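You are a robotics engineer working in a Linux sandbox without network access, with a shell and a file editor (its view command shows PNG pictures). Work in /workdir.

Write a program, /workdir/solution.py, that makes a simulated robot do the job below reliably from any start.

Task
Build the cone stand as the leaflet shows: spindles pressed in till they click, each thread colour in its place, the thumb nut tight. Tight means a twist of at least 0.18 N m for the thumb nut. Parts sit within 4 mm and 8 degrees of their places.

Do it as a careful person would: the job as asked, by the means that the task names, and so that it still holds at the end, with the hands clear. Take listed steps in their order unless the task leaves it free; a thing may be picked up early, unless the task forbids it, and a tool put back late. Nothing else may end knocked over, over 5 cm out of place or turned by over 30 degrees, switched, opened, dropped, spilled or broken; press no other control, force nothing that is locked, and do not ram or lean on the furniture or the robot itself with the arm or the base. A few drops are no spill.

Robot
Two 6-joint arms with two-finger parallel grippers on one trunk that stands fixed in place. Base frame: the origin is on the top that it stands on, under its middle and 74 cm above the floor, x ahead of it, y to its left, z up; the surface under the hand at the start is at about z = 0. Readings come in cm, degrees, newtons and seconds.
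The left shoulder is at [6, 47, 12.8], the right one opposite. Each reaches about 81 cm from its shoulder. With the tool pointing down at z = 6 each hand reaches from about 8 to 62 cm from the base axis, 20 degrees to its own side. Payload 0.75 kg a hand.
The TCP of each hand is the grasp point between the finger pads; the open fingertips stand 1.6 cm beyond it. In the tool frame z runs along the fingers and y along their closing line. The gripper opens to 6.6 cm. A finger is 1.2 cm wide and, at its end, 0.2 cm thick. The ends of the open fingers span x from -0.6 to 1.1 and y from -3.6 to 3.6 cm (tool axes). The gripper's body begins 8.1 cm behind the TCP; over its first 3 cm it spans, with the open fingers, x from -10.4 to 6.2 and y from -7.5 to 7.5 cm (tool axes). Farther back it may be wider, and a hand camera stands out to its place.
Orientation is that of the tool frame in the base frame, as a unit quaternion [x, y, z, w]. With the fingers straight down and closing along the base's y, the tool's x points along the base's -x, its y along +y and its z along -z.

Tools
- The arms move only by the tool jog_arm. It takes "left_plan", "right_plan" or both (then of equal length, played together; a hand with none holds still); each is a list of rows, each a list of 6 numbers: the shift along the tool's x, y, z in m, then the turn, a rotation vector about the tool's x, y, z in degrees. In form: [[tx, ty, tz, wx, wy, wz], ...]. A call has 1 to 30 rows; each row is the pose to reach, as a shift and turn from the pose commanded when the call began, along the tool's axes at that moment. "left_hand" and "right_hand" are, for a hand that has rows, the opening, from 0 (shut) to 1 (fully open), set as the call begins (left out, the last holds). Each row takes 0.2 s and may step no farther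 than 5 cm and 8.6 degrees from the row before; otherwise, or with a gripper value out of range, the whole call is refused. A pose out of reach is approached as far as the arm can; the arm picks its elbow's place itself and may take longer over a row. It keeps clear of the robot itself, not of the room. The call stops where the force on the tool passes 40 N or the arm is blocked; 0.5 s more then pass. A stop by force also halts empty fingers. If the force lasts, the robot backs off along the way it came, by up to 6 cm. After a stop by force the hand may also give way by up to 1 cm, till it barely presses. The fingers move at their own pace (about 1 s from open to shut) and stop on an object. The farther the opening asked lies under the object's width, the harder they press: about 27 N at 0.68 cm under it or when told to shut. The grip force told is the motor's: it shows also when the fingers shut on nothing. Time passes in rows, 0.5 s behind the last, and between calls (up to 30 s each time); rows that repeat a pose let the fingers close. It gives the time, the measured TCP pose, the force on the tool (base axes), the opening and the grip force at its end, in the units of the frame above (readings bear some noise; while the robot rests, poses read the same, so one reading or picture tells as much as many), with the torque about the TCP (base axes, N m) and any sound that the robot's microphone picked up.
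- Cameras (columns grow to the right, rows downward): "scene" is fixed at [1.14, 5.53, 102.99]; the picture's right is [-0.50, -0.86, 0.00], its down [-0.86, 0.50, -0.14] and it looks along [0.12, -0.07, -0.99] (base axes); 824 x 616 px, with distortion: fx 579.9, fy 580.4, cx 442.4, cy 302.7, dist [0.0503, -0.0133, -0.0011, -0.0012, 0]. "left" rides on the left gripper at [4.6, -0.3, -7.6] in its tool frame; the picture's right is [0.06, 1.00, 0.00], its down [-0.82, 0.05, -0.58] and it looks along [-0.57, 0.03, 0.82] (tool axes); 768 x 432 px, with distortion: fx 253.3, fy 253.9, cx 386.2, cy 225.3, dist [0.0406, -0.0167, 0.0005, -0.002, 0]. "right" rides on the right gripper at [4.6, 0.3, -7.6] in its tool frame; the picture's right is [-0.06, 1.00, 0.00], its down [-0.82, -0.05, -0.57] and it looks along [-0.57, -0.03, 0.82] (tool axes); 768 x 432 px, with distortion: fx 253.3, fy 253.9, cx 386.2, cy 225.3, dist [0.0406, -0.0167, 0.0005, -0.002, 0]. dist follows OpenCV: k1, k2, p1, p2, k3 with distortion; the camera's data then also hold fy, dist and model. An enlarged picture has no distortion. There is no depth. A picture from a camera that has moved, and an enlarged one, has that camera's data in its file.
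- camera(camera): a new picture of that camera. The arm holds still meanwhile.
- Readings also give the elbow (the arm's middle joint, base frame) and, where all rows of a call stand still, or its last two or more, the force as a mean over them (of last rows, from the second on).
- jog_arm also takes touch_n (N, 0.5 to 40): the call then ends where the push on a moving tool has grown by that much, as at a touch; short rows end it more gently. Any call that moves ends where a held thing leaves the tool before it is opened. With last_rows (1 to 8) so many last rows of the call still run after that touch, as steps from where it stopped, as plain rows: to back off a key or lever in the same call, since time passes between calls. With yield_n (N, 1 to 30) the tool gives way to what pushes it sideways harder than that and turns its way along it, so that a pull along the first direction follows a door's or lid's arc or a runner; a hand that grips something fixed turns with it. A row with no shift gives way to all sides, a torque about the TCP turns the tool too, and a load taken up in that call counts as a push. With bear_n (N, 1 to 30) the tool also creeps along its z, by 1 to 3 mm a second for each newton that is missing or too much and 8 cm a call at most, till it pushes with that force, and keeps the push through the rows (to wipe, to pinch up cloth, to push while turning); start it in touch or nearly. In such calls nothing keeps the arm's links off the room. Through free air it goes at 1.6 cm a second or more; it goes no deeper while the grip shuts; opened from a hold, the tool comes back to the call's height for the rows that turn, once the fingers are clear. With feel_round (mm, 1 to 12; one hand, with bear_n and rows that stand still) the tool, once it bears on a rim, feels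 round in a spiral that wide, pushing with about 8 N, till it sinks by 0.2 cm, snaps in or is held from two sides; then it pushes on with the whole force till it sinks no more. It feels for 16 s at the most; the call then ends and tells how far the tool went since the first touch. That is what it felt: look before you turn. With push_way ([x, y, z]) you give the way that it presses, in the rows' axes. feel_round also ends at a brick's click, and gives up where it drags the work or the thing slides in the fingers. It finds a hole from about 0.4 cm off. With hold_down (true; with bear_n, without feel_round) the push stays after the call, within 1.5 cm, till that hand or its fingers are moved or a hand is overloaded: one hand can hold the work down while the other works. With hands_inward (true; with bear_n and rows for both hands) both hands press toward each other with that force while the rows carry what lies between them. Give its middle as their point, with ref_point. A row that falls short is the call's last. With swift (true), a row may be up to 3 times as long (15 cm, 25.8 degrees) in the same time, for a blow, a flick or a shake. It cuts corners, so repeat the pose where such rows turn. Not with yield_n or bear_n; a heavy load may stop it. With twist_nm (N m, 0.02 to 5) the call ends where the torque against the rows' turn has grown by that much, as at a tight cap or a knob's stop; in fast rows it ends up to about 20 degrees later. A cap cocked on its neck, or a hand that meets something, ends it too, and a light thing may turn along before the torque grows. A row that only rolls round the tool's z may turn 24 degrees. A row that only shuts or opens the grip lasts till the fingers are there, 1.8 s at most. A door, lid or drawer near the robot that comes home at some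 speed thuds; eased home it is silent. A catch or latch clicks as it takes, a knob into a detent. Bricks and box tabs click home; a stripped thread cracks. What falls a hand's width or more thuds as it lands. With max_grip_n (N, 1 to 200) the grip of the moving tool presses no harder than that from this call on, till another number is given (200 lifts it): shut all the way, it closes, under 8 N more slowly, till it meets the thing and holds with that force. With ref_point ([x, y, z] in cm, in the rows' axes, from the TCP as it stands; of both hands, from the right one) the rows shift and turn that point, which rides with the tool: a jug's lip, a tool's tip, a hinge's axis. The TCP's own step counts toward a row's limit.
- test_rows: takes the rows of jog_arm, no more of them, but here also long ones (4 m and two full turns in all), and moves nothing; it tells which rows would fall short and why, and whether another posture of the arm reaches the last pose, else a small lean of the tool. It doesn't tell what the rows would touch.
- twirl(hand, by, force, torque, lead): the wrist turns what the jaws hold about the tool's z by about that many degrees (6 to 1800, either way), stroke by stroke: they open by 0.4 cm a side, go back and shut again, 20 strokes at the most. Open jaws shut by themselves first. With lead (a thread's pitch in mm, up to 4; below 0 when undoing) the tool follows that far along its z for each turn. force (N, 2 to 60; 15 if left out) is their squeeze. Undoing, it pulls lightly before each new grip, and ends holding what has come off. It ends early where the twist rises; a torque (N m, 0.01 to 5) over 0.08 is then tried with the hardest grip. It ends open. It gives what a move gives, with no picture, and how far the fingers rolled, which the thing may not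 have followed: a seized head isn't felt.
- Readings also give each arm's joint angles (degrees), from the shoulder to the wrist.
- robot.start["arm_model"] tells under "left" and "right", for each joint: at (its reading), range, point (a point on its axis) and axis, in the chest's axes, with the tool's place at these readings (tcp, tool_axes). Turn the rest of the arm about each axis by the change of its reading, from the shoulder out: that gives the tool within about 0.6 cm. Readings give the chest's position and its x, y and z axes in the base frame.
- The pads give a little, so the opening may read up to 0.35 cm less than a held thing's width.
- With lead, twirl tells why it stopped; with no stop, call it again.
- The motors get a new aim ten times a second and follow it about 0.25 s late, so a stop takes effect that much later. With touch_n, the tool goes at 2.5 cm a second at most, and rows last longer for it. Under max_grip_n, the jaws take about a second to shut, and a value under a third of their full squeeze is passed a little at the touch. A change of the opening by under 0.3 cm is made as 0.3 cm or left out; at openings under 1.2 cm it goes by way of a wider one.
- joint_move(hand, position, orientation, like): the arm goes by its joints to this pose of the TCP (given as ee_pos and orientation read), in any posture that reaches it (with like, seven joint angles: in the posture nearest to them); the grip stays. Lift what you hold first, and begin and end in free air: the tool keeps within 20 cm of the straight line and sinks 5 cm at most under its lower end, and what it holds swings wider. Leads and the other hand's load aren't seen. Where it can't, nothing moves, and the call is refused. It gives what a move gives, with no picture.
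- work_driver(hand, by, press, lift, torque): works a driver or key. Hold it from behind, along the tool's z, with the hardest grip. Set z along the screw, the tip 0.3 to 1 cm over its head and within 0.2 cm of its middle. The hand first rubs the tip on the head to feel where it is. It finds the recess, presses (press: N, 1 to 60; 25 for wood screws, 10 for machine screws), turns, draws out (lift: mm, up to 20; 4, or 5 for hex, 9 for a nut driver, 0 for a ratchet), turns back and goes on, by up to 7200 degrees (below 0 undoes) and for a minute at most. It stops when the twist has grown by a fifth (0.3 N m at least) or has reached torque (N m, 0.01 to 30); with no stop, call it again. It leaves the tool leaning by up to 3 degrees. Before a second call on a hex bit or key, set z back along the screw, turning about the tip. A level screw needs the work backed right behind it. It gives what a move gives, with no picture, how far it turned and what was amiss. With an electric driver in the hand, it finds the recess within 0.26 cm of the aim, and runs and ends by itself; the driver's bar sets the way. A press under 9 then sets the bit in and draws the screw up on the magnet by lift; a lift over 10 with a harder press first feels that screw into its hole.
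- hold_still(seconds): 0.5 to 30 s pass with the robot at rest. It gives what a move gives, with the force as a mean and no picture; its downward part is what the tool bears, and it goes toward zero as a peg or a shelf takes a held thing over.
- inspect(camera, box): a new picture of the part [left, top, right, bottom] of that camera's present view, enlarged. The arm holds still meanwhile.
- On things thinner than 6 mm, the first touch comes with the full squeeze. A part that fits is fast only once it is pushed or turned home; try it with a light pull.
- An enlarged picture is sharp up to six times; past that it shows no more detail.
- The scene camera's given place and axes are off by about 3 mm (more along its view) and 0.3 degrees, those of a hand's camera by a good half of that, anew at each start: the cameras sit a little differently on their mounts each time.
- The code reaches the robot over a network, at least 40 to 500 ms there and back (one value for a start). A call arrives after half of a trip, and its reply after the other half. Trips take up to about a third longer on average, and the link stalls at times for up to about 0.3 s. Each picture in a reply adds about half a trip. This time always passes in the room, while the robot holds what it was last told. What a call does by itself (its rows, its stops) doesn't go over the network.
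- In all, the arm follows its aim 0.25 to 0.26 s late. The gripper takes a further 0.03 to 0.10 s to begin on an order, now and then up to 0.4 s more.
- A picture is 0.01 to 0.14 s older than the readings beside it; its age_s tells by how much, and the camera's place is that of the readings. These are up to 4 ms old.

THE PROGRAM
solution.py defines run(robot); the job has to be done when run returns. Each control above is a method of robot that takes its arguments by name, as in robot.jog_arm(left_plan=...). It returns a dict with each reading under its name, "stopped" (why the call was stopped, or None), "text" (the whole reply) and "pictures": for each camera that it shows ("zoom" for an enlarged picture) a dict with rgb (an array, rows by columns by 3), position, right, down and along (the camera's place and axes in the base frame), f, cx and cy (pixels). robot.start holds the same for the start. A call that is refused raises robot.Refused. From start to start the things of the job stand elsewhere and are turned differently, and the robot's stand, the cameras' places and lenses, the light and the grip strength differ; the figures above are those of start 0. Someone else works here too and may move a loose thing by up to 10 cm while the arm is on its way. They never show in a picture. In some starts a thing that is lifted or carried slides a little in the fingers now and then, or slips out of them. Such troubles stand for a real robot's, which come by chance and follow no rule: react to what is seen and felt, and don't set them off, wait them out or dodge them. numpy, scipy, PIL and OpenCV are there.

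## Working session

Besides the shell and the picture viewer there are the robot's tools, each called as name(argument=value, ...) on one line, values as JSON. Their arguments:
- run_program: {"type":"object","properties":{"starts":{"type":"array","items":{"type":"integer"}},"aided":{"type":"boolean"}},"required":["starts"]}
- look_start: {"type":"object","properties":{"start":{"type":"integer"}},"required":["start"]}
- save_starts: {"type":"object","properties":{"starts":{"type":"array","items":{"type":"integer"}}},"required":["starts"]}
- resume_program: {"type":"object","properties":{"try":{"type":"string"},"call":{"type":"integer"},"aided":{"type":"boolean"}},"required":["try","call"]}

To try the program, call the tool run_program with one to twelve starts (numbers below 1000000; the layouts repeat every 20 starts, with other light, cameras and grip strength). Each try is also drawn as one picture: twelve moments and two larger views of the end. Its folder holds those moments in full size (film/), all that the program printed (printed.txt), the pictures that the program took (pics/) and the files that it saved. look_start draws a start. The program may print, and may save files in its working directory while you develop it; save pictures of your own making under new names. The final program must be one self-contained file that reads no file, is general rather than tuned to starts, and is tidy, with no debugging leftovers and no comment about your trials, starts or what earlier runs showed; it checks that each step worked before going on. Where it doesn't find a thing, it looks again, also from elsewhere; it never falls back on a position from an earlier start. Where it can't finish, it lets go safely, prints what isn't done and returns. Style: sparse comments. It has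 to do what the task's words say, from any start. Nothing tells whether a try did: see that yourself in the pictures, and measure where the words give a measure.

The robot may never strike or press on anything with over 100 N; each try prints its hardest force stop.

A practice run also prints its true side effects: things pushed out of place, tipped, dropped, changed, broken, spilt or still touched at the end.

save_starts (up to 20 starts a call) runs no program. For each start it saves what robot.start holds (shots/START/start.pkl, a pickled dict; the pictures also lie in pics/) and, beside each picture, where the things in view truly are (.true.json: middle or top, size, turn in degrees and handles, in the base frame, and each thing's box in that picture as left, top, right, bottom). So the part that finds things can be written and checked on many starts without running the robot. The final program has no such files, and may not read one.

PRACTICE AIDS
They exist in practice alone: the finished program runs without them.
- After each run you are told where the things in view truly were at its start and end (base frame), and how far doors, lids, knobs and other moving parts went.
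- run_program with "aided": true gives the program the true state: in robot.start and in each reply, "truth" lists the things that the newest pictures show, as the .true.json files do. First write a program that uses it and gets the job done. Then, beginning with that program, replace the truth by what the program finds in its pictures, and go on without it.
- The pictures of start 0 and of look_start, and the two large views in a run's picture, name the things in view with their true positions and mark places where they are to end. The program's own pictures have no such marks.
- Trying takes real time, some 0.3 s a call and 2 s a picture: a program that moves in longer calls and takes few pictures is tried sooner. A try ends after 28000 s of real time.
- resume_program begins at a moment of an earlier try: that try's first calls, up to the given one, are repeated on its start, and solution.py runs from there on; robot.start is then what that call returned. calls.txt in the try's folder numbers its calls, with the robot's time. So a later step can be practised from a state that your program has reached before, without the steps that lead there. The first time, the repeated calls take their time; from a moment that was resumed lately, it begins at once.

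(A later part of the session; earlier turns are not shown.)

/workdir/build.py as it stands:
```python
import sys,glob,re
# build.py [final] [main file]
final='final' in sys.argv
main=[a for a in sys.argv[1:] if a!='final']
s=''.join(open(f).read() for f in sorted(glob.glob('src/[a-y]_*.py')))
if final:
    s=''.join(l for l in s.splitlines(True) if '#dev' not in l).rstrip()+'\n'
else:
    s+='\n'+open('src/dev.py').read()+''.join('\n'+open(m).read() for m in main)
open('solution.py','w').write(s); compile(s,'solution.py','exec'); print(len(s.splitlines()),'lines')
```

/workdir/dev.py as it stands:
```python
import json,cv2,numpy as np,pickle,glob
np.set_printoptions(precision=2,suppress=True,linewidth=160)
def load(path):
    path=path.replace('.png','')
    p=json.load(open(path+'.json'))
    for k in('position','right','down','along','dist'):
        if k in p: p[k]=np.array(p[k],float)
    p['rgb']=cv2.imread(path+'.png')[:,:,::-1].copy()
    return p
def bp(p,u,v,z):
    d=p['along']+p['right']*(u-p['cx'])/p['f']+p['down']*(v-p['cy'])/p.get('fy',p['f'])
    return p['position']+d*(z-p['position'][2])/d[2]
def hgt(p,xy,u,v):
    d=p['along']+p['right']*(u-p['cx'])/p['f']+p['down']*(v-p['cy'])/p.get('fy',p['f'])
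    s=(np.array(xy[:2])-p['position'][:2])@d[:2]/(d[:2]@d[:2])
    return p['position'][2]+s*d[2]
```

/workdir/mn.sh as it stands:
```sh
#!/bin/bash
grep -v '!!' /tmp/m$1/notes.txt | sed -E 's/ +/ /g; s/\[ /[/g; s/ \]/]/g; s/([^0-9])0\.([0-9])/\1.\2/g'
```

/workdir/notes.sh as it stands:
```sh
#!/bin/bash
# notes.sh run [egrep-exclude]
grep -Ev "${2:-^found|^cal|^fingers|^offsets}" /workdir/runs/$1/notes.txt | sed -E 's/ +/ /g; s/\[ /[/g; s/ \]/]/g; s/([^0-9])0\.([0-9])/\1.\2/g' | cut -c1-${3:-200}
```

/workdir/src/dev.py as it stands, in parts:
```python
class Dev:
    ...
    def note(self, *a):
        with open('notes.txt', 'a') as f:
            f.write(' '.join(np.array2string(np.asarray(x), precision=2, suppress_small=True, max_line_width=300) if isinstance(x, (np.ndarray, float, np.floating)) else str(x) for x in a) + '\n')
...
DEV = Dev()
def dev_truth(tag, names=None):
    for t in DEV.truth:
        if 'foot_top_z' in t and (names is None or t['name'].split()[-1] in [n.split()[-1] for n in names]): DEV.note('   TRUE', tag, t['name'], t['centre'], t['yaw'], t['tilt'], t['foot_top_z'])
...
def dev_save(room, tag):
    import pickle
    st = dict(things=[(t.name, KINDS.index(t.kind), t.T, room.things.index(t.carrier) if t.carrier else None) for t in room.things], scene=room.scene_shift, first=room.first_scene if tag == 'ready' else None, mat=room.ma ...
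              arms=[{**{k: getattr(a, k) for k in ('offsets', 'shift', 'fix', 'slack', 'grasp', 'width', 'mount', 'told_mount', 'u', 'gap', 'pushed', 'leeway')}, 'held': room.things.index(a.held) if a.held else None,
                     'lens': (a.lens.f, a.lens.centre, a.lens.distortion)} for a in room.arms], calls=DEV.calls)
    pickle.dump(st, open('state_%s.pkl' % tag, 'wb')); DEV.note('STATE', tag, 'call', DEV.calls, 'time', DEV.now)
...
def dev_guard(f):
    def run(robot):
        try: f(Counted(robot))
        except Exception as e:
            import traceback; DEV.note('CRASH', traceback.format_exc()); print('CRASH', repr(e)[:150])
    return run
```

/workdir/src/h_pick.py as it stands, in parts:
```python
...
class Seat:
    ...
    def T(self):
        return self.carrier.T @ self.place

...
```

```bash
cd /workdir && for s in "106:no place for" "108:missed the guide" "117:missed the foam"; do ./notes.sh 022_start${s%%:*} 'gauge|watch|^again|^rating' 150 | grep -B10 -A3 -m1 "${s#*:}"; echo; done; ./notes.sh 022_start116 'gauge|watch|^again|^rating|trim' 150 | grep -A22 -m1 "^stopover spindle \["
```

```text
 sunk .25 [-.04 .16] Fz 8.7
lined guide bar [0. .93 .93] [-0. 0. .02] [.55 -.33 -.77] release 0.
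 sunk .16 [.06 -.11] Fz 1.6
 sunk .2 [.16 .03] Fz 1.2
 sunk .17 [-.08 .11] Fz 3.8
lined guide bar [0. .89 .88] [.04 -.02 -.08] [-.58 .18 -.23] release 0.
 sunk .12 [.03 -.07] Fz 3.
 sunk -.05 [-.06 .12] Fz 1.1
 sunk .11 [-.12 -.13] Fz 1.2
TROUBLE Unfit('the guide bar does not go in') call 386
TROUBLE Trouble('there is no place for the guide bar') call 386
lined guide bar [0. .94 .9] [.36 .64 .27] [.19 -2.08 -.93] release 0.
 sunk .22 [.06 -.03] Fz 7.2
 sunk .23 [.07 -0.] Fz 5.2

STATE step12 call 208 time 509.5
plan guide bar right 7.4 4.8 tilt 28. at [0. 0. 1.17] [75.69 31.89 88.65 23.34 69.6 -120.31]
explore [1.36 3.]
 explored 8 4
locate guide bar [.8 .92 .6 .74 .6] moved [-.03 -.1 .01] z .59 tilt .01
 trim [0. .06 .18] [-.13 -.09 -.36]
 trim [.11 -.03 -.13] [-.02 .21 -.27]
 trim [.09 .06 -.11] [.54 .31 .41]
 trim [.01 .07 -.05] [.28 .68 -.1]
 at [-.01 -.07 .05] F [.8 .7 -.3]
TROUBLE Trouble('the fingers missed the guide bar') call 221
refresh guide bar .9 [2.38 1.7 .03]
plan guide bar right 9.43 4.8 tilt 28. at [0. 0. 1.17] [73.95 36.12 80.59 22.29 74.71 -121.47]
locate guide bar [.78 .91 .6 .7 .6] moved [.01 -.13 -.03] z .59 tilt .01

refresh foam pad .95 [-1.71 4.82 -.07]
REFOUND foam pad [31.65 20.18 1.08] [0. 0. 1.]
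 TRUE refound foam pad [27.8, 33.0, 1.1] 50. 0 [.6, 1.6]
 TRUE refound foam pad [31.5, 20.0, 1.1] 3. 0 [.6, 1.6]
 TRUE refound foam pad [38.9, 33.0, 1.1] -154. 0 [.6, 1.6]
plan foam pad left 1.31 6.6 tilt 10. at [0. 0. 1.05] [-47.76 10.34 119.63 2.29 39.79 -3.4]
locate foam pad [1. .97 1. .85 1.] moved [-.04 .04 0.] z .58 tilt .01
 trim [.15 .05 -.12] [.13 .06 -.18]
 trim [.08 -.03 -.03] [.03 .19 .47]
 at [-.08 .03 .03] F [-.3 -.3 4.9]
TROUBLE Trouble('the fingers missed the foam pad') call 127
refresh foam pad .95 [-.45 4.98 0.]
plan foam pad left 1.33 6.6 tilt 10. at [0. 0. 1.05] [-43.6 4.63 127.71 5.59 37.92 -16.65]
locate foam pad [1. .97 1. .85 1.] moved [-.07 .03 -.02] z .56 tilt .01

stopover spindle [6. 27. 1.1] -30.01
plan spindle left 10.64 3.2 tilt 86. at [0. 0. 7.] [-71.73 18.45 108.27 11.77 61.81 120.06]
locate spindle [.64 .5 .32] moved [.17 .58 -0.] z 1.1 tilt 90.
locate spindle [.65 .73 .26] moved [.36 1.34 -0.] z 1.1 tilt 90.
locate spindle [.71 .5 1.] moved [.06 -.37 0.] z 1.1 tilt 90.
locate spindle [.75 .72 1.] moved [-.04 -.4 -0.] z 1.1 tilt 90.
stopover spindle None None
locate spindle [.75 .5 1.] moved [.09 .04 0.] z 1.1 tilt 90.
locate spindle [.76 .71 1.] moved [-.01 .02 -0.] z 1.1 tilt 90.
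stopover spindle None None
locate spindle [.72 .52 1.] moved [.09 .04 0.] z 1.1 tilt 90.
TROUBLE Trouble('no grip suits the spindle') call 123
stopover spindle None None
locate spindle [.72 .51 1.] moved [.03 .01 0.] z 1.1 tilt 90.
stopover spindle None None
locate spindle [.72 .56 1.] moved [-.02 -.03 -0.] z 1.1 tilt 90.
stopover spindle None None
locate spindle [.75 .51 1.] moved [-.02 -.01 -0.] z 1.1 tilt 90.
TROUBLE Trouble('no grip suits the spindle') call 136
GAVE UP Trouble('no grip suits the spindle')
STATE step1 call 137 time 371.9
plan mast right 5.46 3.6 tilt 60. at [0. 0. 13.5] [45.77 30.53 90.15 32.31 42.97 -66.61]
locate mast [.81 .9 .71 .77 .71 .75 .91 .61 .92] moved [-.04 .15 -.08] z 1.99 tilt 90.02
```

```bash
cd /workdir && ./notes.sh 022_start111 'gauge|watch|^again|^rating|trim|^refresh' 150 | awk "/STATE lost256/{p=1} p" | head -50; grep -h "square mast" runs/022_start111/printed.txt | head -2
```

```text
STATE lost256 call 256 time 428.5
REFOUND mast [35.67 -2.21 1.78] [-.26 -.97 0.]
 TRUE refound square mast [35.9, -1.7, 1.9] -16. 92 [.5, 3.3]
plan mast right 12.54 2.7 tilt 78. at [0. 0. 12.] [53.83 35.16 78.39 5.22 57.77 155.27]
locate mast [.84 .45 .65 .72 .7 .44 .52 .77 .52] moved [-.2 -.53 -1.24] z .54 tilt 89.47
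stopover mast None None
locate mast [.71 .51 .88 .51 .88 .42 .95 .37 .94] moved [.4 .93 1.77] z 2.3 tilt 93.92
stopover mast None None
locate mast [.72 .47 .91 .55 .89 .51 .89 .54 .91] moved [.16 .16 -.77] z 1.53 tilt 92.18
stopover mast None None
locate mast [.73 .46 .91 .62 .91 .5 .91 .57 .92] moved [-.04 -.08 .05] z 1.59 tilt 91.68
TROUBLE Trouble('no grip suits the mast') call 285
stopover mast None None
locate mast [.74 .36 .91 .68 .97 .35 .97 .7 .98] moved [.1 .72 -.44] z 1.15 tilt 94.35
stopover mast None None
locate mast [.76 .37 .91 .66 .97 .4 .95 .68 .98] moved [.03 .05 -.06] z 1.08 tilt 92.76
stopover mast None None
locate mast [.75 .37 .91 .66 .97 .44 .95 .65 .97] moved [.05 .09 -.03] z 1.06 tilt 92.7
TROUBLE Trouble('no grip suits the mast') call 299
stopover mast None None
locate mast [.77 .37 .89 .63 .97 .46 .95 .66 .97] moved [-5.46 -20.5 -1.4] z -.34 tilt 85.96
plan mast left 5.43 3.6 tilt 50. at [0. 0. 12.] [-47.73 32.76 93.08 -42.5 36.12 -84.67]
locate mast [.72 .3 .76 .54 .88 .32 .56 .85 .56] moved [5.5 19.53 1.43] z 1.09 tilt 90.51
stopover mast None None
locate mast [.7 .36 .91 .69 .94 .47 .91 .67 .94] moved [-.29 -.08 -.57] z .52 tilt 90.05
stopover mast None None
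locate mast [.73 .46 .85 .63 .98 .48 .95 .69 .97] moved [-5.22 -19.28 -.58] z -.06 tilt 86.79
TROUBLE Trouble('no grip suits the mast') call 314
plan mast left 5.74 3.6 tilt 50. at [0. 0. 12.] [-47.2 32.79 93.38 -44.21 36.64 -82.89]
locate mast [.68 .3 .74 .61 .74 .34 .71 .52 .88] moved [.15 -.25 .71] z .65 tilt 88.66
 at [.35 -.23 .5] F [.4 4.4 13.7]
grip mast 1.35 1.4 [.61 .11 -.07] 21.3
 in hand .77 [.27 -.02 -.25] [-.1 -2.24 .1]
lined mast [.77 .76] [1.23 -.14 -.28] [.4 -5.25 .31] release 0.
 in hand .8 [.06 -0. -.05] [-.13 -.34 .01]
lined mast [.73 .76] [.03 -.01 -.03] [-.45 -.64 -.3] release 0.
 sunk -.77 [.04 -.27] Fz 4.1
 is in .83 -.66 [-.06 -.06] 1.18
 sunk -.69 [.08 -.66] Fz 14.3
SEATED? mast .65 [0. -0. -0.] [.67 -.16 .19]
 TRUE square mast [30.5, -.8, 14.2] -179. 179 [2.6, 25.7]
STATE step12 call 352 time 657.2
plan guide bar right 6.45 4.8 tilt 35. at [0. 0. 1.2] [71.43 36.88 81.66 34.19 79.62 -122.95]
locate guide bar [.8 .9 .68 .75 .68] moved [-.36 -.38 .2] z .69 tilt .01
 at [-.07 .02 .02] F [1.8 5.1 -1.1]
grip guide bar 2.5 2.6 [-.02 0. .01] 21.5
lined guide bar [0. .47 .94] [.7 .34 .5] [1.54 .02 -.72] release 0.
 sunk .23 [.08 .11] Fz 1.5
 sunk .27 [.01 .07] Fz 4.3
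 sunk .24 [.07 -.16] Fz 5.2
```

```bash
cd /workdir && cat > m_full.py <<'EOF'
DEV.most = 9
_look = look_again
def look_again(room, thing):
    dev_save(room, 'lost%d' % DEV.calls); _look(room, thing); DEV.note('REFOUND', thing.name, thing.middle, thing.T[:3, 2]); dev_truth('refound', [thing.name])
run = dev_guard(run)
EOF
cp -r src old/src_024 && python3 build.py m_full.py
```

```text
2207 lines
```

run_program(starts=[220,221,223,224,227,228,230,232,234,237,238,239], aided=true)

```text
start 220: the program ran to its end; ended at 1080 s after 673 calls; force stops 0; side effects: cs guide is still touched; picture: runs/024_start220/film.png
truly, at the start (base frame, cm): cone stand base middle [25.7, -1.6, 3.3], turned -91.0 degrees; foam pad middle [23.4, 30.6, 1.1], turned -54.0 degrees; cone holder middle [9.1, -15.5, 2.9], turned 113.0 degrees; thread cone middle [23.2, -20.0, 5.4], turned -91.0 degrees; foam pad middle [24.1, 17.0, 1.1], turned -91.0 degrees; cone holder middle [11.7, -23.9, 2.9], turned -71.0 degrees; thread cone middle [31.4, -19.6, 5.4], turned -63.0 degrees; foam pad middle [32.9, 29.2, 1.1], turned -104.0 degrees; cone holder middle [18.4, -35.9, 2.3], turned 7.0 degrees; thread cone middle [27.8, -28.1, 5.4], turned 156.0 degrees; square mast middle [37.2, -1.4, 2.0], turned 42.0 degrees; thread guide bar middle [11.7, -1.3, 1.2], turned 89.0 degrees; steel spindle middle [14.8, 26.2, 5.4], turned 89.0 degrees; steel spindle middle [14.7, 21.4, 5.4], turned 89.0 degrees; steel spindle middle [14.6, 16.6, 5.4], turned 89.0 degrees; thumb nut middle [36.9, 18.7, 1.4], turned 127.0 degrees
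truly, at the end (base frame, cm): cone stand base middle [26.9, -3.1, 3.3], turned -101.0 degrees; foam pad middle [23.7, -10.4, 3.1], turned 175.0 degrees; thread cone middle [26.6, 4.9, 8.4], turned -101.0 degrees; foam pad middle [26.6, 5.0, 3.1], turned -94.0 degrees; thread cone middle [25.2, -2.8, 8.4], turned -45.0 degrees; foam pad middle [25.1, -2.8, 3.1], turned -174.0 degrees; thread cone middle [23.6, -10.6, 8.4], turned 162.0 degrees; square mast middle [31.4, -4.0, 14.2], turned -101.0 degrees; thread guide bar middle [26.8, -8.4, 27.6], turned -101.0 degrees; thumb nut middle [36.7, 18.6, 1.4], turned 127.0 degrees; cone stand board middle [23.5, -1.7, 0.7], turned -91.0 degrees; cone stand leaflet middle [53.3, -3.6, 13.3], turned -90.0 degrees; spindle block middle [14.6, 21.3, 1.9], turned -92.0 degrees
CRASH KeyError(<<run_path>.Thing object at 0x7fd937407750>)

start 221: the program ran to its end; ended at 1199 s after 774 calls; force stops 0; side effects: cs guide is still touched; picture: runs/024_start221/film.png
truly, at the start (base frame, cm): cone stand base middle [31.2, -7.2, 3.3], turned -90.0 degrees; foam pad middle [29.7, 18.5, 1.1], turned 81.0 degrees; cone holder middle [20.8, -33.1, 2.9], turned 18.0 degrees; thread cone middle [29.2, -25.7, 5.4], turned -90.0 degrees; foam pad middle [29.2, 11.3, 1.1], turned -90.0 degrees; cone holder middle [11.6, -23.2, 2.7], turned -89.0 degrees; thread cone middle [37.1, -24.2, 5.4], turned 110.0 degrees; foam pad middle [40.8, 16.1, 1.1], turned -9.0 degrees; cone holder middle [13.4, -29.4, 2.9], turned -24.0 degrees; thread cone middle [32.6, -37.3, 5.4], turned -8.0 degrees; square mast middle [42.7, -6.7, 2.0], turned 45.0 degrees; thread guide bar middle [17.2, -7.2, 1.2], turned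 90.0 degrees; steel spindle middle [19.7, 20.3, 5.4], turned 90.0 degrees; steel spindle middle [19.7, 15.5, 5.4], turned 90.0 degrees; steel spindle middle [19.7, 10.7, 5.4], turned 90.0 degrees; thumb nut middle [38.6, 8.4, 1.4], turned 39.0 degrees
truly, at the end (base frame, cm): cone stand base middle [31.2, -7.2, 3.3], turned -90.0 degrees; foam pad middle [29.4, 0.7, 3.1], turned 81.0 degrees; thread cone middle [29.4, 0.8, 8.4], turned -75.0 degrees; foam pad middle [29.5, -7.1, 3.1], turned -103.0 degrees; thread cone middle [29.6, -7.1, 8.4], turned 127.0 degrees; foam pad middle [29.5, -14.9, 3.1], turned -67.0 degrees; thread cone middle [29.6, -14.9, 8.4], turned 22.0 degrees; square mast middle [36.5, -8.0, 14.1], turned 90.0 degrees; thread guide bar middle [34.9, -12.1, 27.9], turned -89.0 degrees; thumb nut middle [38.6, 8.4, 1.4], turned 39.0 degrees; cone stand leaflet middle [57.1, -8.2, 13.3], turned -90.0 degrees; cone stand board middle [29.2, -7.2, 0.7], turned -90.0 degrees; spindle block middle [19.7, 15.3, 1.9], turned -90.0 degrees
CRASH KeyError(<<run_path>.Thing object at 0x7f73a53d7280>)

start 223: the program ran to its end; ended at 1703 s after 1097 calls; force stops 0; side effects: none; picture: runs/024_start223/film.png
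truly, at the start (base frame, cm): cone stand base middle [36.2, -2.2, 3.3], turned -90.0 degrees; foam pad middle [35.9, 26.8, 1.1], turned 155.0 degrees; cone holder middle [28.5, -27.3, 2.9], turned 114.0 degrees; thread cone middle [32.0, -19.3, 5.4], turned -90.0 degrees; foam pad middle [34.9, 17.4, 1.1], turned -77.0 degrees; cone holder middle [11.8, -33.6, 2.3], turned 32.0 degrees; thread cone middle [38.9, -20.8, 5.4], turned 179.0 degrees; foam pad middle [44.5, 31.9, 0.8], turned 93.0 degrees; cone holder middle [31.7, -33.8, 2.9], turned -136.0 degrees; thread cone middle [41.2, -31.6, 5.4], turned 17.0 degrees; square mast middle [47.7, -1.7, 2.0], turned 39.0 degrees; thread guide bar middle [22.2, -2.2, 1.2], turned 90.0 degrees; steel spindle middle [24.7, 25.3, 5.4], turned 90.0 degrees; steel spindle middle [24.7, 20.5, 5.4], turned 90.0 degrees; steel spindle middle [24.7, 15.7, 5.4], turned 90.0 degrees; thumb nut middle [43.2, 16.3, 1.4], turned 90.0 degrees
truly, at the end (base frame, cm): cone stand base middle [36.3, -2.3, 3.3], turned -90.0 degrees; foam pad middle [34.5, 5.6, 3.1], turned 138.0 degrees; thread cone middle [34.5, 5.5, 8.4], turned -76.0 degrees; foam pad middle [34.5, -2.3, 3.1], turned -123.0 degrees; thread cone middle [34.6, -2.4, 8.4], turned -148.0 degrees; foam pad middle [34.5, -10.0, 3.1], turned -13.0 degrees; thread cone middle [34.6, -10.1, 8.4], turned 47.0 degrees; square mast middle [40.7, -2.4, 14.2], turned 90.0 degrees; thread guide bar middle [37.5, -2.5, 23.7], turned -90.0 degrees; thumb nut middle [40.5, -2.5, 25.1], turned 124.0 degrees; blue toddler t-shirt middle [38.9, -50.6, 3.2], its own corners (two of the hem, then the upper outer ends) [[46.8, -50.1, 0.1], [39.6, -51.0, 0.1], [34.0, -40.8, 0.1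], [44.4, -58.3, 0.1]], the middle of its top edge [30.5, -48.3, 0.5], 20% lying open; spindle block middle [24.9, 20.5, 1.9], turned -90.0 degrees
The cone stand is built.

start 224: the program ran to its end; ended at 1464 s after 930 calls; force stops 0; side effects: none; picture: runs/024_start224/film.png
truly, at the start (base frame, cm): cone stand base middle [35.2, 2.1, 3.3], turned -91.0 degrees; foam pad middle [32.3, 30.7, 1.1], turned 76.0 degrees; cone holder middle [15.1, -16.9, 2.6], turned 128.0 degrees; thread cone middle [32.6, -15.4, 5.4], turned -101.0 degrees; foam pad middle [34.9, 20.0, 1.1], turned -70.0 degrees; cone holder middle [23.4, -10.8, 2.9], turned -103.0 degrees; thread cone middle [42.9, -19.5, 5.4], turned -91.0 degrees; foam pad middle [45.5, 29.3, 1.1], turned 145.0 degrees; cone holder middle [24.3, -27.2, 2.9], turned 57.0 degrees; thread cone middle [45.5, -26.8, 5.4], turned 98.0 degrees; square mast middle [46.7, 2.4, 2.0], turned 31.0 degrees; thread guide bar middle [21.2, 2.3, 1.2], turned 89.0 degrees; steel spindle middle [24.0, 29.8, 5.4], turned 89.0 degrees; steel spindle middle [23.9, 25.0, 5.4], turned 89.0 degrees; steel spindle middle [23.9, 20.2, 5.4], turned 89.0 degrees; thumb nut middle [45.2, 21.4, 1.4], turned -26.0 degrees
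truly, at the end (base frame, cm): cone stand base middle [35.2, 2.4, 3.3], turned -90.0 degrees; foam pad middle [33.4, -5.4, 3.1], turned 12.0 degrees; thread cone middle [33.5, 10.4, 8.4], turned -70.0 degrees; foam pad middle [33.4, 2.4, 3.1], turned -69.0 degrees; thread cone middle [33.4, 2.4, 8.4], turned -76.0 degrees; foam pad middle [33.5, 10.3, 3.1], turned 131.0 degrees; thread cone middle [33.6, -5.4, 8.4], turned 127.0 degrees; square mast middle [39.6, 2.4, 14.2], turned -90.0 degrees; thread guide bar middle [36.5, 2.5, 23.6], turned -92.0 degrees; thumb nut middle [39.4, 2.5, 25.1], turned -116.0 degrees; blue toddler t-shirt middle [38.9, -45.6, 3.2], its own corners (two of the hem, then the upper outer ends) [[46.8, -45.2, 0.1], [39.6, -46.0, 0.1], [34.0, -35.8, 0.1], [44.4, -53.3, 0.1]], the middle of its top edge [30.5, -43.3, 0.5], 20% lying open; spindle block middle [24.0, 25.1, 1.9], turned -90.0 degrees
The cone stand is built.

start 227: the program ran to its end; ended at 1648 s after 717 calls; force stops 0; side effects: none; picture: runs/024_start227/film.png
truly, at the start (base frame, cm): cone stand base middle [25.7, -2.5, 3.3], turned -89.0 degrees; foam pad middle [24.4, 26.1, 1.1], turned -72.0 degrees; cone holder middle [6.1, -22.2, 2.6], turned -13.0 degrees; thread cone middle [27.2, -19.6, 5.4], turned 4.0 degrees; foam pad middle [23.4, 16.0, 1.1], turned -89.0 degrees; cone holder middle [13.4, -21.3, 2.9], turned 55.0 degrees; thread cone middle [34.0, -23.8, 5.4], turned -89.0 degrees; foam pad middle [37.8, 24.9, 1.1], turned -93.0 degrees; cone holder middle [11.0, -32.1, 2.9], turned 89.0 degrees; thread cone middle [25.5, -35.8, 5.2], turned -22.0 degrees; square mast middle [37.2, -1.8, 2.0], turned 45.0 degrees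; thread guide bar middle [11.7, -2.7, 1.2], turned 91.0 degrees; steel spindle middle [13.7, 24.9, 5.4], turned 91.0 degrees; steel spindle middle [13.8, 20.1, 5.4], turned 91.0 degrees; steel spindle middle [13.9, 15.3, 5.4], turned 91.0 degrees; thumb nut middle [35.5, 13.4, 1.4], turned 170.0 degrees
truly, at the end (base frame, cm): cone stand base middle [25.6, -2.4, 3.3], turned -89.0 degrees; foam pad middle [23.7, 5.3, 3.1], turned -72.0 degrees; thread cone middle [23.7, 5.2, 8.4], turned 16.0 degrees; foam pad middle [23.8, -2.4, 3.1], turned -124.0 degrees; thread cone middle [23.7, -2.6, 8.4], turned -58.0 degrees; foam pad middle [24.0, -10.3, 3.1], turned -109.0 degrees; thread cone middle [23.9, -10.4, 8.4], turned 23.0 degrees; square mast middle [30.0, -2.4, 14.2], turned -89.0 degrees; thread guide bar middle [26.8, -2.5, 23.6], turned -90.0 degrees; thumb nut middle [29.8, -2.5, 25.1], turned 93.0 degrees; blue toddler t-shirt middle [28.9, -50.6, 3.2], its own corners (two of the hem, then the upper outer ends) [[36.8, -50.2, 0.1], [29.6, -51.0, 0.1], [24.0, -40.8, 0.1], [34.4, -58.3, 0.1]], the middle of its top edge [20.5, -48.3, 0.5], 20% lying open; spindle block middle [13.7, 20.2, 1.9], turned -89.0 degrees
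The cone stand is built.

start 228: the program ran to its end; ended at 1202 s after 699 calls; force stops 0; side effects: none; picture: runs/024_start228/film.png
truly, at the start (base frame, cm): cone stand base middle [26.4, -2.3, 3.3], turned -90.0 degrees; foam pad middle [22.9, 31.3, 0.9], turned 24.0 degrees; cone holder middle [15.4, -15.6, 2.9], turned 23.0 degrees; thread cone middle [24.4, -20.9, 5.4], turned -90.0 degrees; foam pad middle [25.9, 15.4, 1.1], turned -49.0 degrees; cone holder middle [9.4, -30.2, 2.9], turned -137.0 degrees; thread cone middle [32.7, -20.1, 5.4], turned 12.0 degrees; foam pad middle [34.1, 31.3, 0.9], turned 91.0 degrees; cone holder middle [19.9, -28.2, 2.9], turned 83.0 degrees; thread cone middle [36.1, -31.6, 5.4], turned -45.0 degrees; square mast middle [37.9, -1.9, 2.0], turned 34.0 degrees; thread guide bar middle [12.4, -2.4, 1.2], turned 90.0 degrees; steel spindle middle [14.8, 25.1, 5.4], turned 90.0 degrees; steel spindle middle [14.8, 20.3, 5.4], turned 90.0 degrees; steel spindle middle [14.8, 15.5, 5.4], turned 90.0 degrees; thumb nut middle [34.5, 20.1, 1.4], turned 47.0 degrees
truly, at the end (base frame, cm): cone stand base middle [26.3, -2.4, 3.3], turned -90.0 degrees; foam pad middle [24.5, -10.2, 3.1], turned 40.0 degrees; cone holder middle [24.5, 5.4, 5.9], turned -7.0 degrees; thread cone middle [24.6, 5.3, 8.4], turned -75.0 degrees; foam pad middle [24.5, -2.4, 3.1], turned -49.0 degrees; cone holder middle [24.5, -10.3, 5.8], turned -75.0 degrees; thread cone middle [24.5, -2.3, 8.4], turned 29.0 degrees; foam pad middle [24.5, 5.5, 3.1], turned 94.0 degrees; thread cone middle [24.3, -10.3, 8.4], turned -10.0 degrees; square mast middle [30.7, -2.4, 14.2], turned -90.0 degrees; thread guide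 bar middle [27.5, -2.4, 23.6], turned -91.0 degrees; thumb nut middle [30.5, -2.5, 25.1], turned -63.0 degrees; blue toddler t-shirt middle [28.9, -50.6, 3.2], its own corners (two of the hem, then the upper outer ends) [[36.8, -50.2, 0.1], [29.6, -51.0, 0.1], [24.0, -40.8, 0.1], [34.4, -58.3, 0.1]], the middle of its top edge [20.5, -48.3, 0.5], 20% lying open; spindle block middle [14.8, 20.0, 1.9], turned -90.0 degrees
The cone stand is built.

start 230: the program ran to its end; ended at 1840 s after 858 calls; force stops 0; side effects: none; picture: runs/024_start230/film.png
truly, at the start (base frame, cm): cone stand base middle [36.4, -0.2, 3.3], turned -93.0 degrees; foam pad middle [50.5, 26.5, 1.1], turned -163.0 degrees; cone holder middle [26.7, -23.4, 2.9], turned -25.0 degrees; thread cone middle [34.2, -20.7, 5.4], turned -90.0 degrees; foam pad middle [34.2, 16.3, 1.1], turned -90.0 degrees; cone holder middle [16.1, -19.3, 2.6], turned 92.0 degrees; thread cone middle [44.1, -20.1, 5.4], turned 105.0 degrees; foam pad middle [36.3, 28.1, 1.1], turned 121.0 degrees; cone holder middle [26.0, -31.6, 2.9], turned 72.0 degrees; thread cone middle [37.2, -29.7, 5.4], turned -90.0 degrees; square mast middle [47.7, -1.7, 2.0], turned 45.0 degrees; thread guide bar middle [22.2, -2.2, 1.2], turned 90.0 degrees; steel spindle middle [24.7, 25.3, 5.4], turned 90.0 degrees; steel spindle middle [24.7, 20.5, 5.4], turned 90.0 degrees; steel spindle middle [24.7, 15.7, 5.4], turned 90.0 degrees; thumb nut middle [49.7, 14.4, 1.4], turned 169.0 degrees
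truly, at the end (base frame, cm): cone stand base middle [36.4, -0.1, 3.3], turned -93.0 degrees; foam pad middle [34.2, -7.7, 3.1], turned 162.0 degrees; thread cone middle [35.2, 7.9, 8.4], turned -104.0 degrees; foam pad middle [35.0, 7.8, 3.1], turned -93.0 degrees; thread cone middle [34.7, 0.0, 8.4], turned 131.0 degrees; foam pad middle [34.6, 0.1, 3.1], turned 57.0 degrees; thread cone middle [34.3, -7.8, 8.4], turned -57.0 degrees; square mast middle [40.8, -0.3, 14.2], turned -93.0 degrees; thread guide bar middle [37.7, 0.0, 23.6], turned -95.0 degrees; thumb nut middle [40.6, -0.2, 25.1], turned 173.0 degrees; blue toddler t-shirt middle [38.9, -50.6, 3.2], its own corners (two of the hem, then the upper outer ends) [[46.8, -50.1, 0.1], [39.6, -51.0, 0.1], [34.0, -40.8, 0.1], [44.4, -58.3, 0.1]], the middle of its top edge [30.5, -48.3, 0.5], 20% lying open; spindle block middle [24.7, 20.6, 1.9], turned -90.0 degrees
The cone stand is built.

start 232: the program ran to its end; ended at 1856 s after 1230 calls; force stops 0; side effects: none; picture: runs/024_start232/film.png
truly, at the start (base frame, cm): cone stand base middle [34.5, -0.5, 3.3], turned -89.0 degrees; foam pad middle [35.7, 30.7, 1.1], turned -164.0 degrees; cone holder middle [16.9, -25.5, 2.9], turned -99.0 degrees; thread cone middle [33.0, -19.1, 5.4], turned -89.0 degrees; foam pad middle [35.0, 20.3, 1.1], turned 150.0 degrees; cone holder middle [24.4, -27.4, 2.9], turned -4.0 degrees; thread cone middle [46.6, -21.2, 5.4], turned -7.0 degrees; foam pad middle [50.8, 26.6, 0.8], turned -63.0 degrees; cone holder middle [17.5, -35.9, 2.3], turned 111.0 degrees; thread cone middle [40.4, -31.6, 5.4], turned 65.0 degrees; square mast middle [46.0, 0.2, 2.0], turned 32.0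 degrees; thread guide bar middle [20.5, -0.9, 1.2], turned 91.0 degrees; steel spindle middle [22.3, 26.7, 5.4], turned 91.0 degrees; steel spindle middle [22.5, 21.9, 5.4], turned 91.0 degrees; steel spindle middle [22.6, 17.1, 5.4], turned 91.0 degrees; thumb nut middle [47.2, 17.4, 1.4], turned -150.0 degrees
truly, at the end (base frame, cm): cone stand base middle [34.5, -0.4, 3.3], turned -89.0 degrees; foam pad middle [32.6, -0.5, 3.1], turned 169.0 degrees; thread cone middle [32.7, 7.4, 8.4], turned -82.0 degrees; foam pad middle [32.5, 7.4, 3.1], turned 151.0 degrees; thread cone middle [32.7, -0.6, 8.4], turned 26.0 degrees; foam pad middle [32.8, -8.3, 3.1], turned -121.0 degrees; thread cone middle [32.9, -8.2, 8.4], turned 93.0 degrees; square mast middle [39.0, -0.4, 14.2], turned -88.0 degrees; thread guide bar middle [35.8, -0.6, 23.7], turned -89.0 degrees; thumb nut middle [38.8, -0.5, 25.1], turned 125.0 degrees; blue toddler t-shirt middle [38.9, -50.6, 3.2], its own corners (two of the hem, then the upper outer ends) [[46.8, -50.1, 0.1], [39.6, -51.0, 0.1], [34.0, -40.8, 0.1], [44.4, -58.3, 0.1]], the middle of its top edge [30.5, -48.3, 0.5], 20% lying open; spindle block middle [22.4, 22.1, 1.9], turned -89.0 degrees
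The cone stand is built.

start 234: the program ran to its end; ended at 582 s after 201 calls; force stops 12, the hardest at 57 N; side effects: none; picture: runs/024_start234/film.png
truly, at the start (base frame, cm): cone stand base middle [30.4, 3.8, 3.3], turned -88.0 degrees; foam pad middle [31.6, 30.2, 1.1], turned -72.0 degrees; cone holder middle [13.5, -17.5, 2.9], turned 120.0 degrees; thread cone middle [29.0, -14.8, 5.4], turned -88.0 degrees; foam pad middle [27.7, 22.2, 1.1], turned -88.0 degrees; cone holder middle [19.3, -16.4, 2.9], turned -177.0 degrees; thread cone middle [42.1, -14.1, 5.4], turned 121.0 degrees; foam pad middle [40.4, 36.8, 1.0], turned 20.0 degrees; cone holder middle [15.9, -30.2, 2.6], turned 30.0 degrees; thread cone middle [38.7, -29.4, 5.2], turned -169.0 degrees; square mast middle [41.9, 4.6, 2.0], turned 43.0 degrees; thread guide bar middle [16.4, 3.3, 1.2], turned 92.0 degrees; steel spindle middle [17.9, 30.9, 5.4], turned 92.0 degrees; steel spindle middle [18.1, 26.1, 5.4], turned 92.0 degrees; steel spindle middle [18.3, 21.3, 5.4], turned 92.0 degrees; thumb nut middle [36.3, 19.5, 1.4], turned -143.0 degrees
truly, at the end (base frame, cm): cone stand base middle [30.4, 3.7, 3.3], turned -88.0 degrees; foam pad middle [31.6, 30.2, 1.1], turned -72.0 degrees; cone holder middle [13.6, -17.6, 2.9], turned 120.0 degrees; thread cone middle [29.1, -14.8, 5.4], turned -88.0 degrees; foam pad middle [27.8, 22.1, 1.1], turned -88.0 degrees; cone holder middle [19.3, -16.5, 2.9], turned -177.0 degrees; thread cone middle [42.1, -14.2, 5.4], turned 121.0 degrees; foam pad middle [40.4, 36.8, 1.0], turned 20.0 degrees; cone holder middle [15.9, -30.3, 2.6], turned 29.0 degrees; thread cone middle [38.8, -29.4, 5.2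], turned -169.0 degrees; square mast middle [41.9, 4.6, 2.0], turned 24.0 degrees; thread guide bar middle [15.3, -2.1, 1.2], turned 97.0 degrees; steel spindle middle [28.9, -4.0, 5.7], turned 76.0 degrees; steel spindle middle [18.2, 25.8, 5.4], turned 92.0 degrees; steel spindle middle [22.2, 9.4, 1.1], turned -179.0 degrees; thumb nut middle [36.4, 19.4, 1.4], turned -143.0 degrees
Stopped, as the spindle is not where it was. Not done: spindles, foam pads, cone holders, cones, mast, guide bar, thumb nut.

start 237: the program ran to its end; ended at 2118 s after 904 calls; force stops 1, the hardest at 40 N; side effects: none; picture: runs/024_start237/film.png
truly, at the start (base frame, cm): cone stand base middle [33.7, 2.6, 3.3], turned 88.0 degrees; foam pad middle [27.8, 33.0, 1.1], turned 50.0 degrees; cone holder middle [8.1, -14.9, 2.3], turned 40.0 degrees; thread cone middle [30.8, -14.8, 5.4], turned 56.0 degrees; foam pad middle [29.9, 23.2, 1.1], turned 5.0 degrees; cone holder middle [17.8, -11.9, 2.9], turned 32.0 degrees; thread cone middle [41.3, -18.9, 5.4], turned 0.0 degrees; foam pad middle [38.9, 33.0, 1.1], turned -154.0 degrees; cone holder middle [16.0, -30.6, 2.6], turned 15.0 degrees; thread cone middle [33.2, -28.5, 5.4], turned 16.0 degrees; square mast middle [42.7, 3.2, 2.0], turned 17.0 degrees; thread guide bar middle [17.2, 2.8, 1.2], turned 90.0 degrees; steel spindle middle [19.7, 30.3, 5.4], turned 90.0 degrees; steel spindle middle [19.7, 25.5, 5.4], turned 90.0 degrees; steel spindle middle [19.7, 20.7, 5.4], turned 90.0 degrees; thumb nut middle [36.5, 18.7, 1.4], turned 144.0 degrees
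truly, at the end (base frame, cm): cone stand base middle [33.8, 2.6, 3.3], turned 88.0 degrees; foam pad middle [35.9, 10.4, 3.1], turned 31.0 degrees; thread cone middle [35.3, -5.1, 8.4], turned 51.0 degrees; foam pad middle [35.6, 2.5, 3.1], turned 1.0 degrees; thread cone middle [35.6, 2.7, 8.4], turned 12.0 degrees; foam pad middle [35.3, -5.2, 3.1], turned 174.0 degrees; thread cone middle [35.7, 10.5, 8.4], turned -125.0 degrees; square mast middle [29.4, 2.8, 14.2], turned 88.0 degrees; thread guide bar middle [32.5, 2.6, 23.6], turned 87.0 degrees; thumb nut middle [29.6, 2.8, 25.1], turned 101.0 degrees; blue toddler t-shirt middle [33.9, -45.6, 3.2], its own corners (two of the hem, then the upper outer ends) [[41.8, -45.2, 0.1], [34.6, -46.0, 0.1], [29.0, -35.8, 0.1], [39.4, -53.3, 0.1]], the middle of its top edge [25.5, -43.3, 0.5], 20% lying open; spindle block middle [19.7, 25.6, 1.9], turned -90.0 degrees
The cone stand is built.

start 238: the program ran to its end; ended at 1367 s after 708 calls; force stops 0; side effects: none; picture: runs/024_start238/film.png
truly, at the start (base frame, cm): cone stand base middle [26.2, -2.2, 3.3], turned -90.0 degrees; foam pad middle [31.0, 31.7, 0.9], turned -32.0 degrees; cone holder middle [-2.9, -9.7, 2.3], turned 78.0 degrees; thread cone middle [26.5, -23.3, 5.4], turned 29.0 degrees; foam pad middle [25.5, 17.1, 1.1], turned -55.0 degrees; cone holder middle [20.5, -31.7, 2.9], turned -67.0 degrees; thread cone middle [37.4, -21.2, 5.4], turned -50.0 degrees; foam pad middle [39.8, 29.4, 1.1], turned 54.0 degrees; cone holder middle [4.1, -24.2, 2.3], turned -22.0 degrees; thread cone middle [30.0, -32.4, 5.4], turned 5.0 degrees; square mast middle [37.7, -1.8, 2.0], turned 28.0 degrees; thread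 guide bar middle [12.2, -2.2, 1.2], turned 90.0 degrees; steel spindle middle [14.7, 25.3, 5.4], turned 90.0 degrees; steel spindle middle [14.7, 20.5, 5.4], turned 90.0 degrees; steel spindle middle [14.7, 15.7, 5.4], turned 90.0 degrees; thumb nut middle [35.6, 17.3, 1.4], turned 62.0 degrees
truly, at the end (base frame, cm): cone stand base middle [26.1, -2.2, 3.3], turned -90.0 degrees; foam pad middle [24.3, -9.9, 3.1], turned -48.0 degrees; thread cone middle [24.3, 5.8, 8.4], turned 48.0 degrees; foam pad middle [24.3, 5.7, 3.1], turned -41.0 degrees; thread cone middle [24.3, -2.1, 8.4], turned -22.0 degrees; foam pad middle [24.2, -2.2, 3.1], turned 38.0 degrees; thread cone middle [24.3, -9.8, 8.4], turned 38.0 degrees; square mast middle [30.5, -2.2, 14.2], turned -91.0 degrees; thread guide bar middle [27.4, -2.0, 23.7], turned -93.0 degrees; thumb nut middle [30.4, -2.1, 25.0], turned 63.0 degrees; blue toddler t-shirt middle [28.9, -50.6, 3.2], its own corners (two of the hem, then the upper outer ends) [[36.8, -50.2, 0.1], [29.6, -51.0, 0.1], [24.0, -40.8, 0.1], [34.4, -58.3, 0.1]], the middle of its top edge [20.5, -48.3, 0.5], 20% lying open; spindle block middle [14.4, 20.8, 1.9], turned -91.0 degrees
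The cone stand is built.

start 239: the program ran to its end; ended at 1779 s after 1115 calls; force stops 0; side effects: cs guide is still touched; picture: runs/024_start239/film.png
truly, at the start (base frame, cm): cone stand base middle [33.2, -2.7, 3.3], turned -91.0 degrees; foam pad middle [46.4, 24.3, 1.0], turned -27.0 degrees; cone holder middle [16.0, -22.2, 2.9], turned 57.0 degrees; thread cone middle [32.1, -19.7, 5.4], turned -161.0 degrees; foam pad middle [29.2, 16.3, 1.1], turned -90.0 degrees; cone holder middle [23.5, -26.6, 2.9], turned -74.0 degrees; thread cone middle [43.1, -21.1, 5.4], turned -80.0 degrees; foam pad middle [35.5, 29.9, 1.1], turned -144.0 degrees; cone holder middle [16.7, -32.9, 2.9], turned 153.0 degrees; thread cone middle [30.5, -32.6, 5.4], turned 174.0 degrees; square mast middle [42.7, -1.8, 2.0], turned 14.0 degrees; thread guide bar middle [17.2, -2.2, 1.2], turned 90.0 degrees; steel spindle middle [19.7, 25.3, 5.4], turned 90.0 degrees; steel spindle middle [19.7, 20.5, 5.4], turned 90.0 degrees; steel spindle middle [19.7, 15.7, 5.4], turned 90.0 degrees; thumb nut middle [35.8, 13.5, 1.4], turned -105.0 degrees
truly, at the end (base frame, cm): cone stand base middle [33.3, -2.7, 3.3], turned -91.0 degrees; foam pad middle [31.6, 5.2, 3.1], turned -55.0 degrees; thread cone middle [31.7, 5.4, 8.4], turned -145.0 degrees; foam pad middle [31.4, -2.6, 3.1], turned -93.0 degrees; thread cone middle [31.5, -2.5, 8.4], turned -53.0 degrees; foam pad middle [31.2, -10.3, 3.1], turned 123.0 degrees; thread cone middle [31.3, -10.3, 8.4], turned -157.0 degrees; square mast middle [38.7, -2.1, 14.1], turned 89.0 degrees; thread guide bar middle [29.4, -41.9, 28.6], turned -84.0 degrees; thumb nut middle [35.8, 13.5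, 1.4], turned -105.0 degrees; blue toddler t-shirt middle [33.9, -50.6, 3.2], its own corners (two of the hem, then the upper outer ends) [[41.8, -50.2, 0.1], [34.6, -51.0, 0.1], [29.0, -40.8, 0.1], [39.4, -58.3, 0.1]], the middle of its top edge [25.5, -48.3, 0.5], 20% lying open; spindle block middle [19.6, 20.6, 1.9], turned -90.0 degrees
Stopped, as the base is not where it was. Not done: guide bar, thumb nut.
```

```bash
cd /workdir; for s in 220 221 223 224 227 228 230 232 234 237 238 239; do echo "== $s"; grep -E "TROUBLE|STATE step(2|5|8|11|12|13|14) |^stopover|left the tool" runs/024_start$s/notes.txt | sed -E 's/STATE step([0-9]+) call ([0-9]+).*/s\1@\2/; s/TROUBLE //; s/ +/ /g' | cut -c1-90 | tr '\n' ';' | cut -c1-1100; echo; done
```

```text
== 220
s2@128;Trouble('the fingers missed the foam pad') call 140;s5@243;s8@339;s11@438;s12@476;Lost('the base is not where it was') call 631;Lost('the base is not where it was') call 653;

== 221
s2@137;s5@251;s8@352; !! right call 393 stopped in row 6 (right hand): the held thing left the tool; the comman;Lost('the red cone is not where it was') call 393;s11@456;s12@527;Lost('the base is not where it was') call 700;Lost('the base is not where it was') call 719;Lost('the base is not where it was') call 739;Lost('the base is not where it was') call 758;

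== 223
s2@117;s5@219;s8@316;stopover guide bar [ -9. -21. 1.2] 89.95;s11@434;Unfit('the mast does not go in') call 658;s12@716;s13@766;s14@800;

== 224
s2@118;s5@231; !! right call 304 stopped in row 6 (right hand): the held thing left the tool; the comman;Lost('the cone holder is not where it was') call 304;s8@341;stopover guide bar [ 3. 24. 1.2] 179.36;s11@455;s12@490;Trouble('the guide bar does not go onto the tenon') call 725;s13@770;s14@804;

== 227
s2@125;s5@235;s8@340;s11@441; !! right call 453 stopped in row 2 (right hand): the held thing left the tool; the comman;Lost('the mast is not where it was') call 453;s12@502;stopover guide bar [ -3. -27. 1.2] -89.1;s13@557;s14@589;

== 228
s2@128;s5@225;s8@322;s11@422;s12@466;stopover guide bar [ -3. -21. 1.2] -89.83;s13@528;s14@564;

== 230
s2@161;s5@261;s8@358;stopover guide bar [ 0. 27. 1.2] -150.03;s11@470;s12@504;s13@601;s14@630;Trouble('the left arm did not get there: None') call 642;

== 232
s2@121;s5@250; !! right call 288 stopped in row 6 (right hand): the held thing left the tool; the comman;Lost('the cone holder is not where it was') call 288;s8@355;stopover guide bar [ -9. -27. 1.2] -178.53; !! right call 419 heard: thud / stopped in row 8 (right hand): the held thing left the to;Lost('the red cone is not where it was') call 419;stopover red cone [-12. -15. 2.94] -178.53;s11@532;s12@566;Trouble('the guide bar does not go onto the tenon') call 826;s13@912;s14@942;

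== 234
 !! left call 74 stopped in row 8 (left hand): the held thing left the tool; the commanded;Lost('the spindle is not where it was') call 74;stopover spindle None None;stopover spindle None None;stopover spindle [ 9. 21. 1.1] 121.02;Trouble('the fingers missed the spindle') call 111;stopover spindle None None;stopover spindle None None;Trouble('the fingers missed the spindle') call 128;Trouble('the fingers missed the spindle') call 141;Trouble('the fingers missed the spindle') call 157;stopover spindle [ 9. 21. 1.1] -58.98;Trouble('the fingers missed the spindle') call 180;stopover spindle [-12. 9. 1.1] -58.98;Trouble('the fingers missed the spindle') call 193;stopover spindle [ 9. 21. 1.1] -88.98;Lost('the spindle is not where it was') call 200;

== 237
s2@124;s5@220;s8@329;stopover mast [ 3. 27. 1.3] 60.1;stopover guide bar [-9. 6. 1.2] 30.1; !! right call 461 heard: thud / stops so far: 1, the hardest at 40 N / stopped in row 17 ;Lost('the blue cone is not where it was') call 461;stopover blue cone [ -9. -15. 2.94] -179.9;Lost('the blue cone is not where it was') call 486;stopover blue cone None None;Lost('the blue cone is not where it was') call 511;stopover blue cone [ -9. -24. 2.94] -179.9;Lost('the blue cone is not where it was') call 535;stopover blue cone None None;Lost('the blue cone is not where it was') call 559;stopover blue cone [ -3. -21. 2.94] -149.9;Lost('the blue cone is not where it was') call 583;stopover blue cone [ -9. -21. 2.94] -179.9;s11@671;s12@704;s13@745;s14@780;

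== 238
s2@134;s5@249;stopover cone holder None None;s8@362;s11@469;s12@507;s13@546;s14@576;

== 239
s2@145;s5@283;s8@382;stopover guide bar [ -3. -21. 1.2] 90.19;s11@507;s12@626;Unfit('the guide bar cannot be fitted as it is held') call 639;Lost('the base is not where it was') call 815;Unfit('the guide bar cannot be fitted as it is held') call 861;Lost('the base is not where it was') call 894;Lost('the base is not where it was') call 1050;Lost('the base is not where it was') call 1070;Lost('the base is not where it was') call 1091;Lost('the base is not where it was') call 1112;
```

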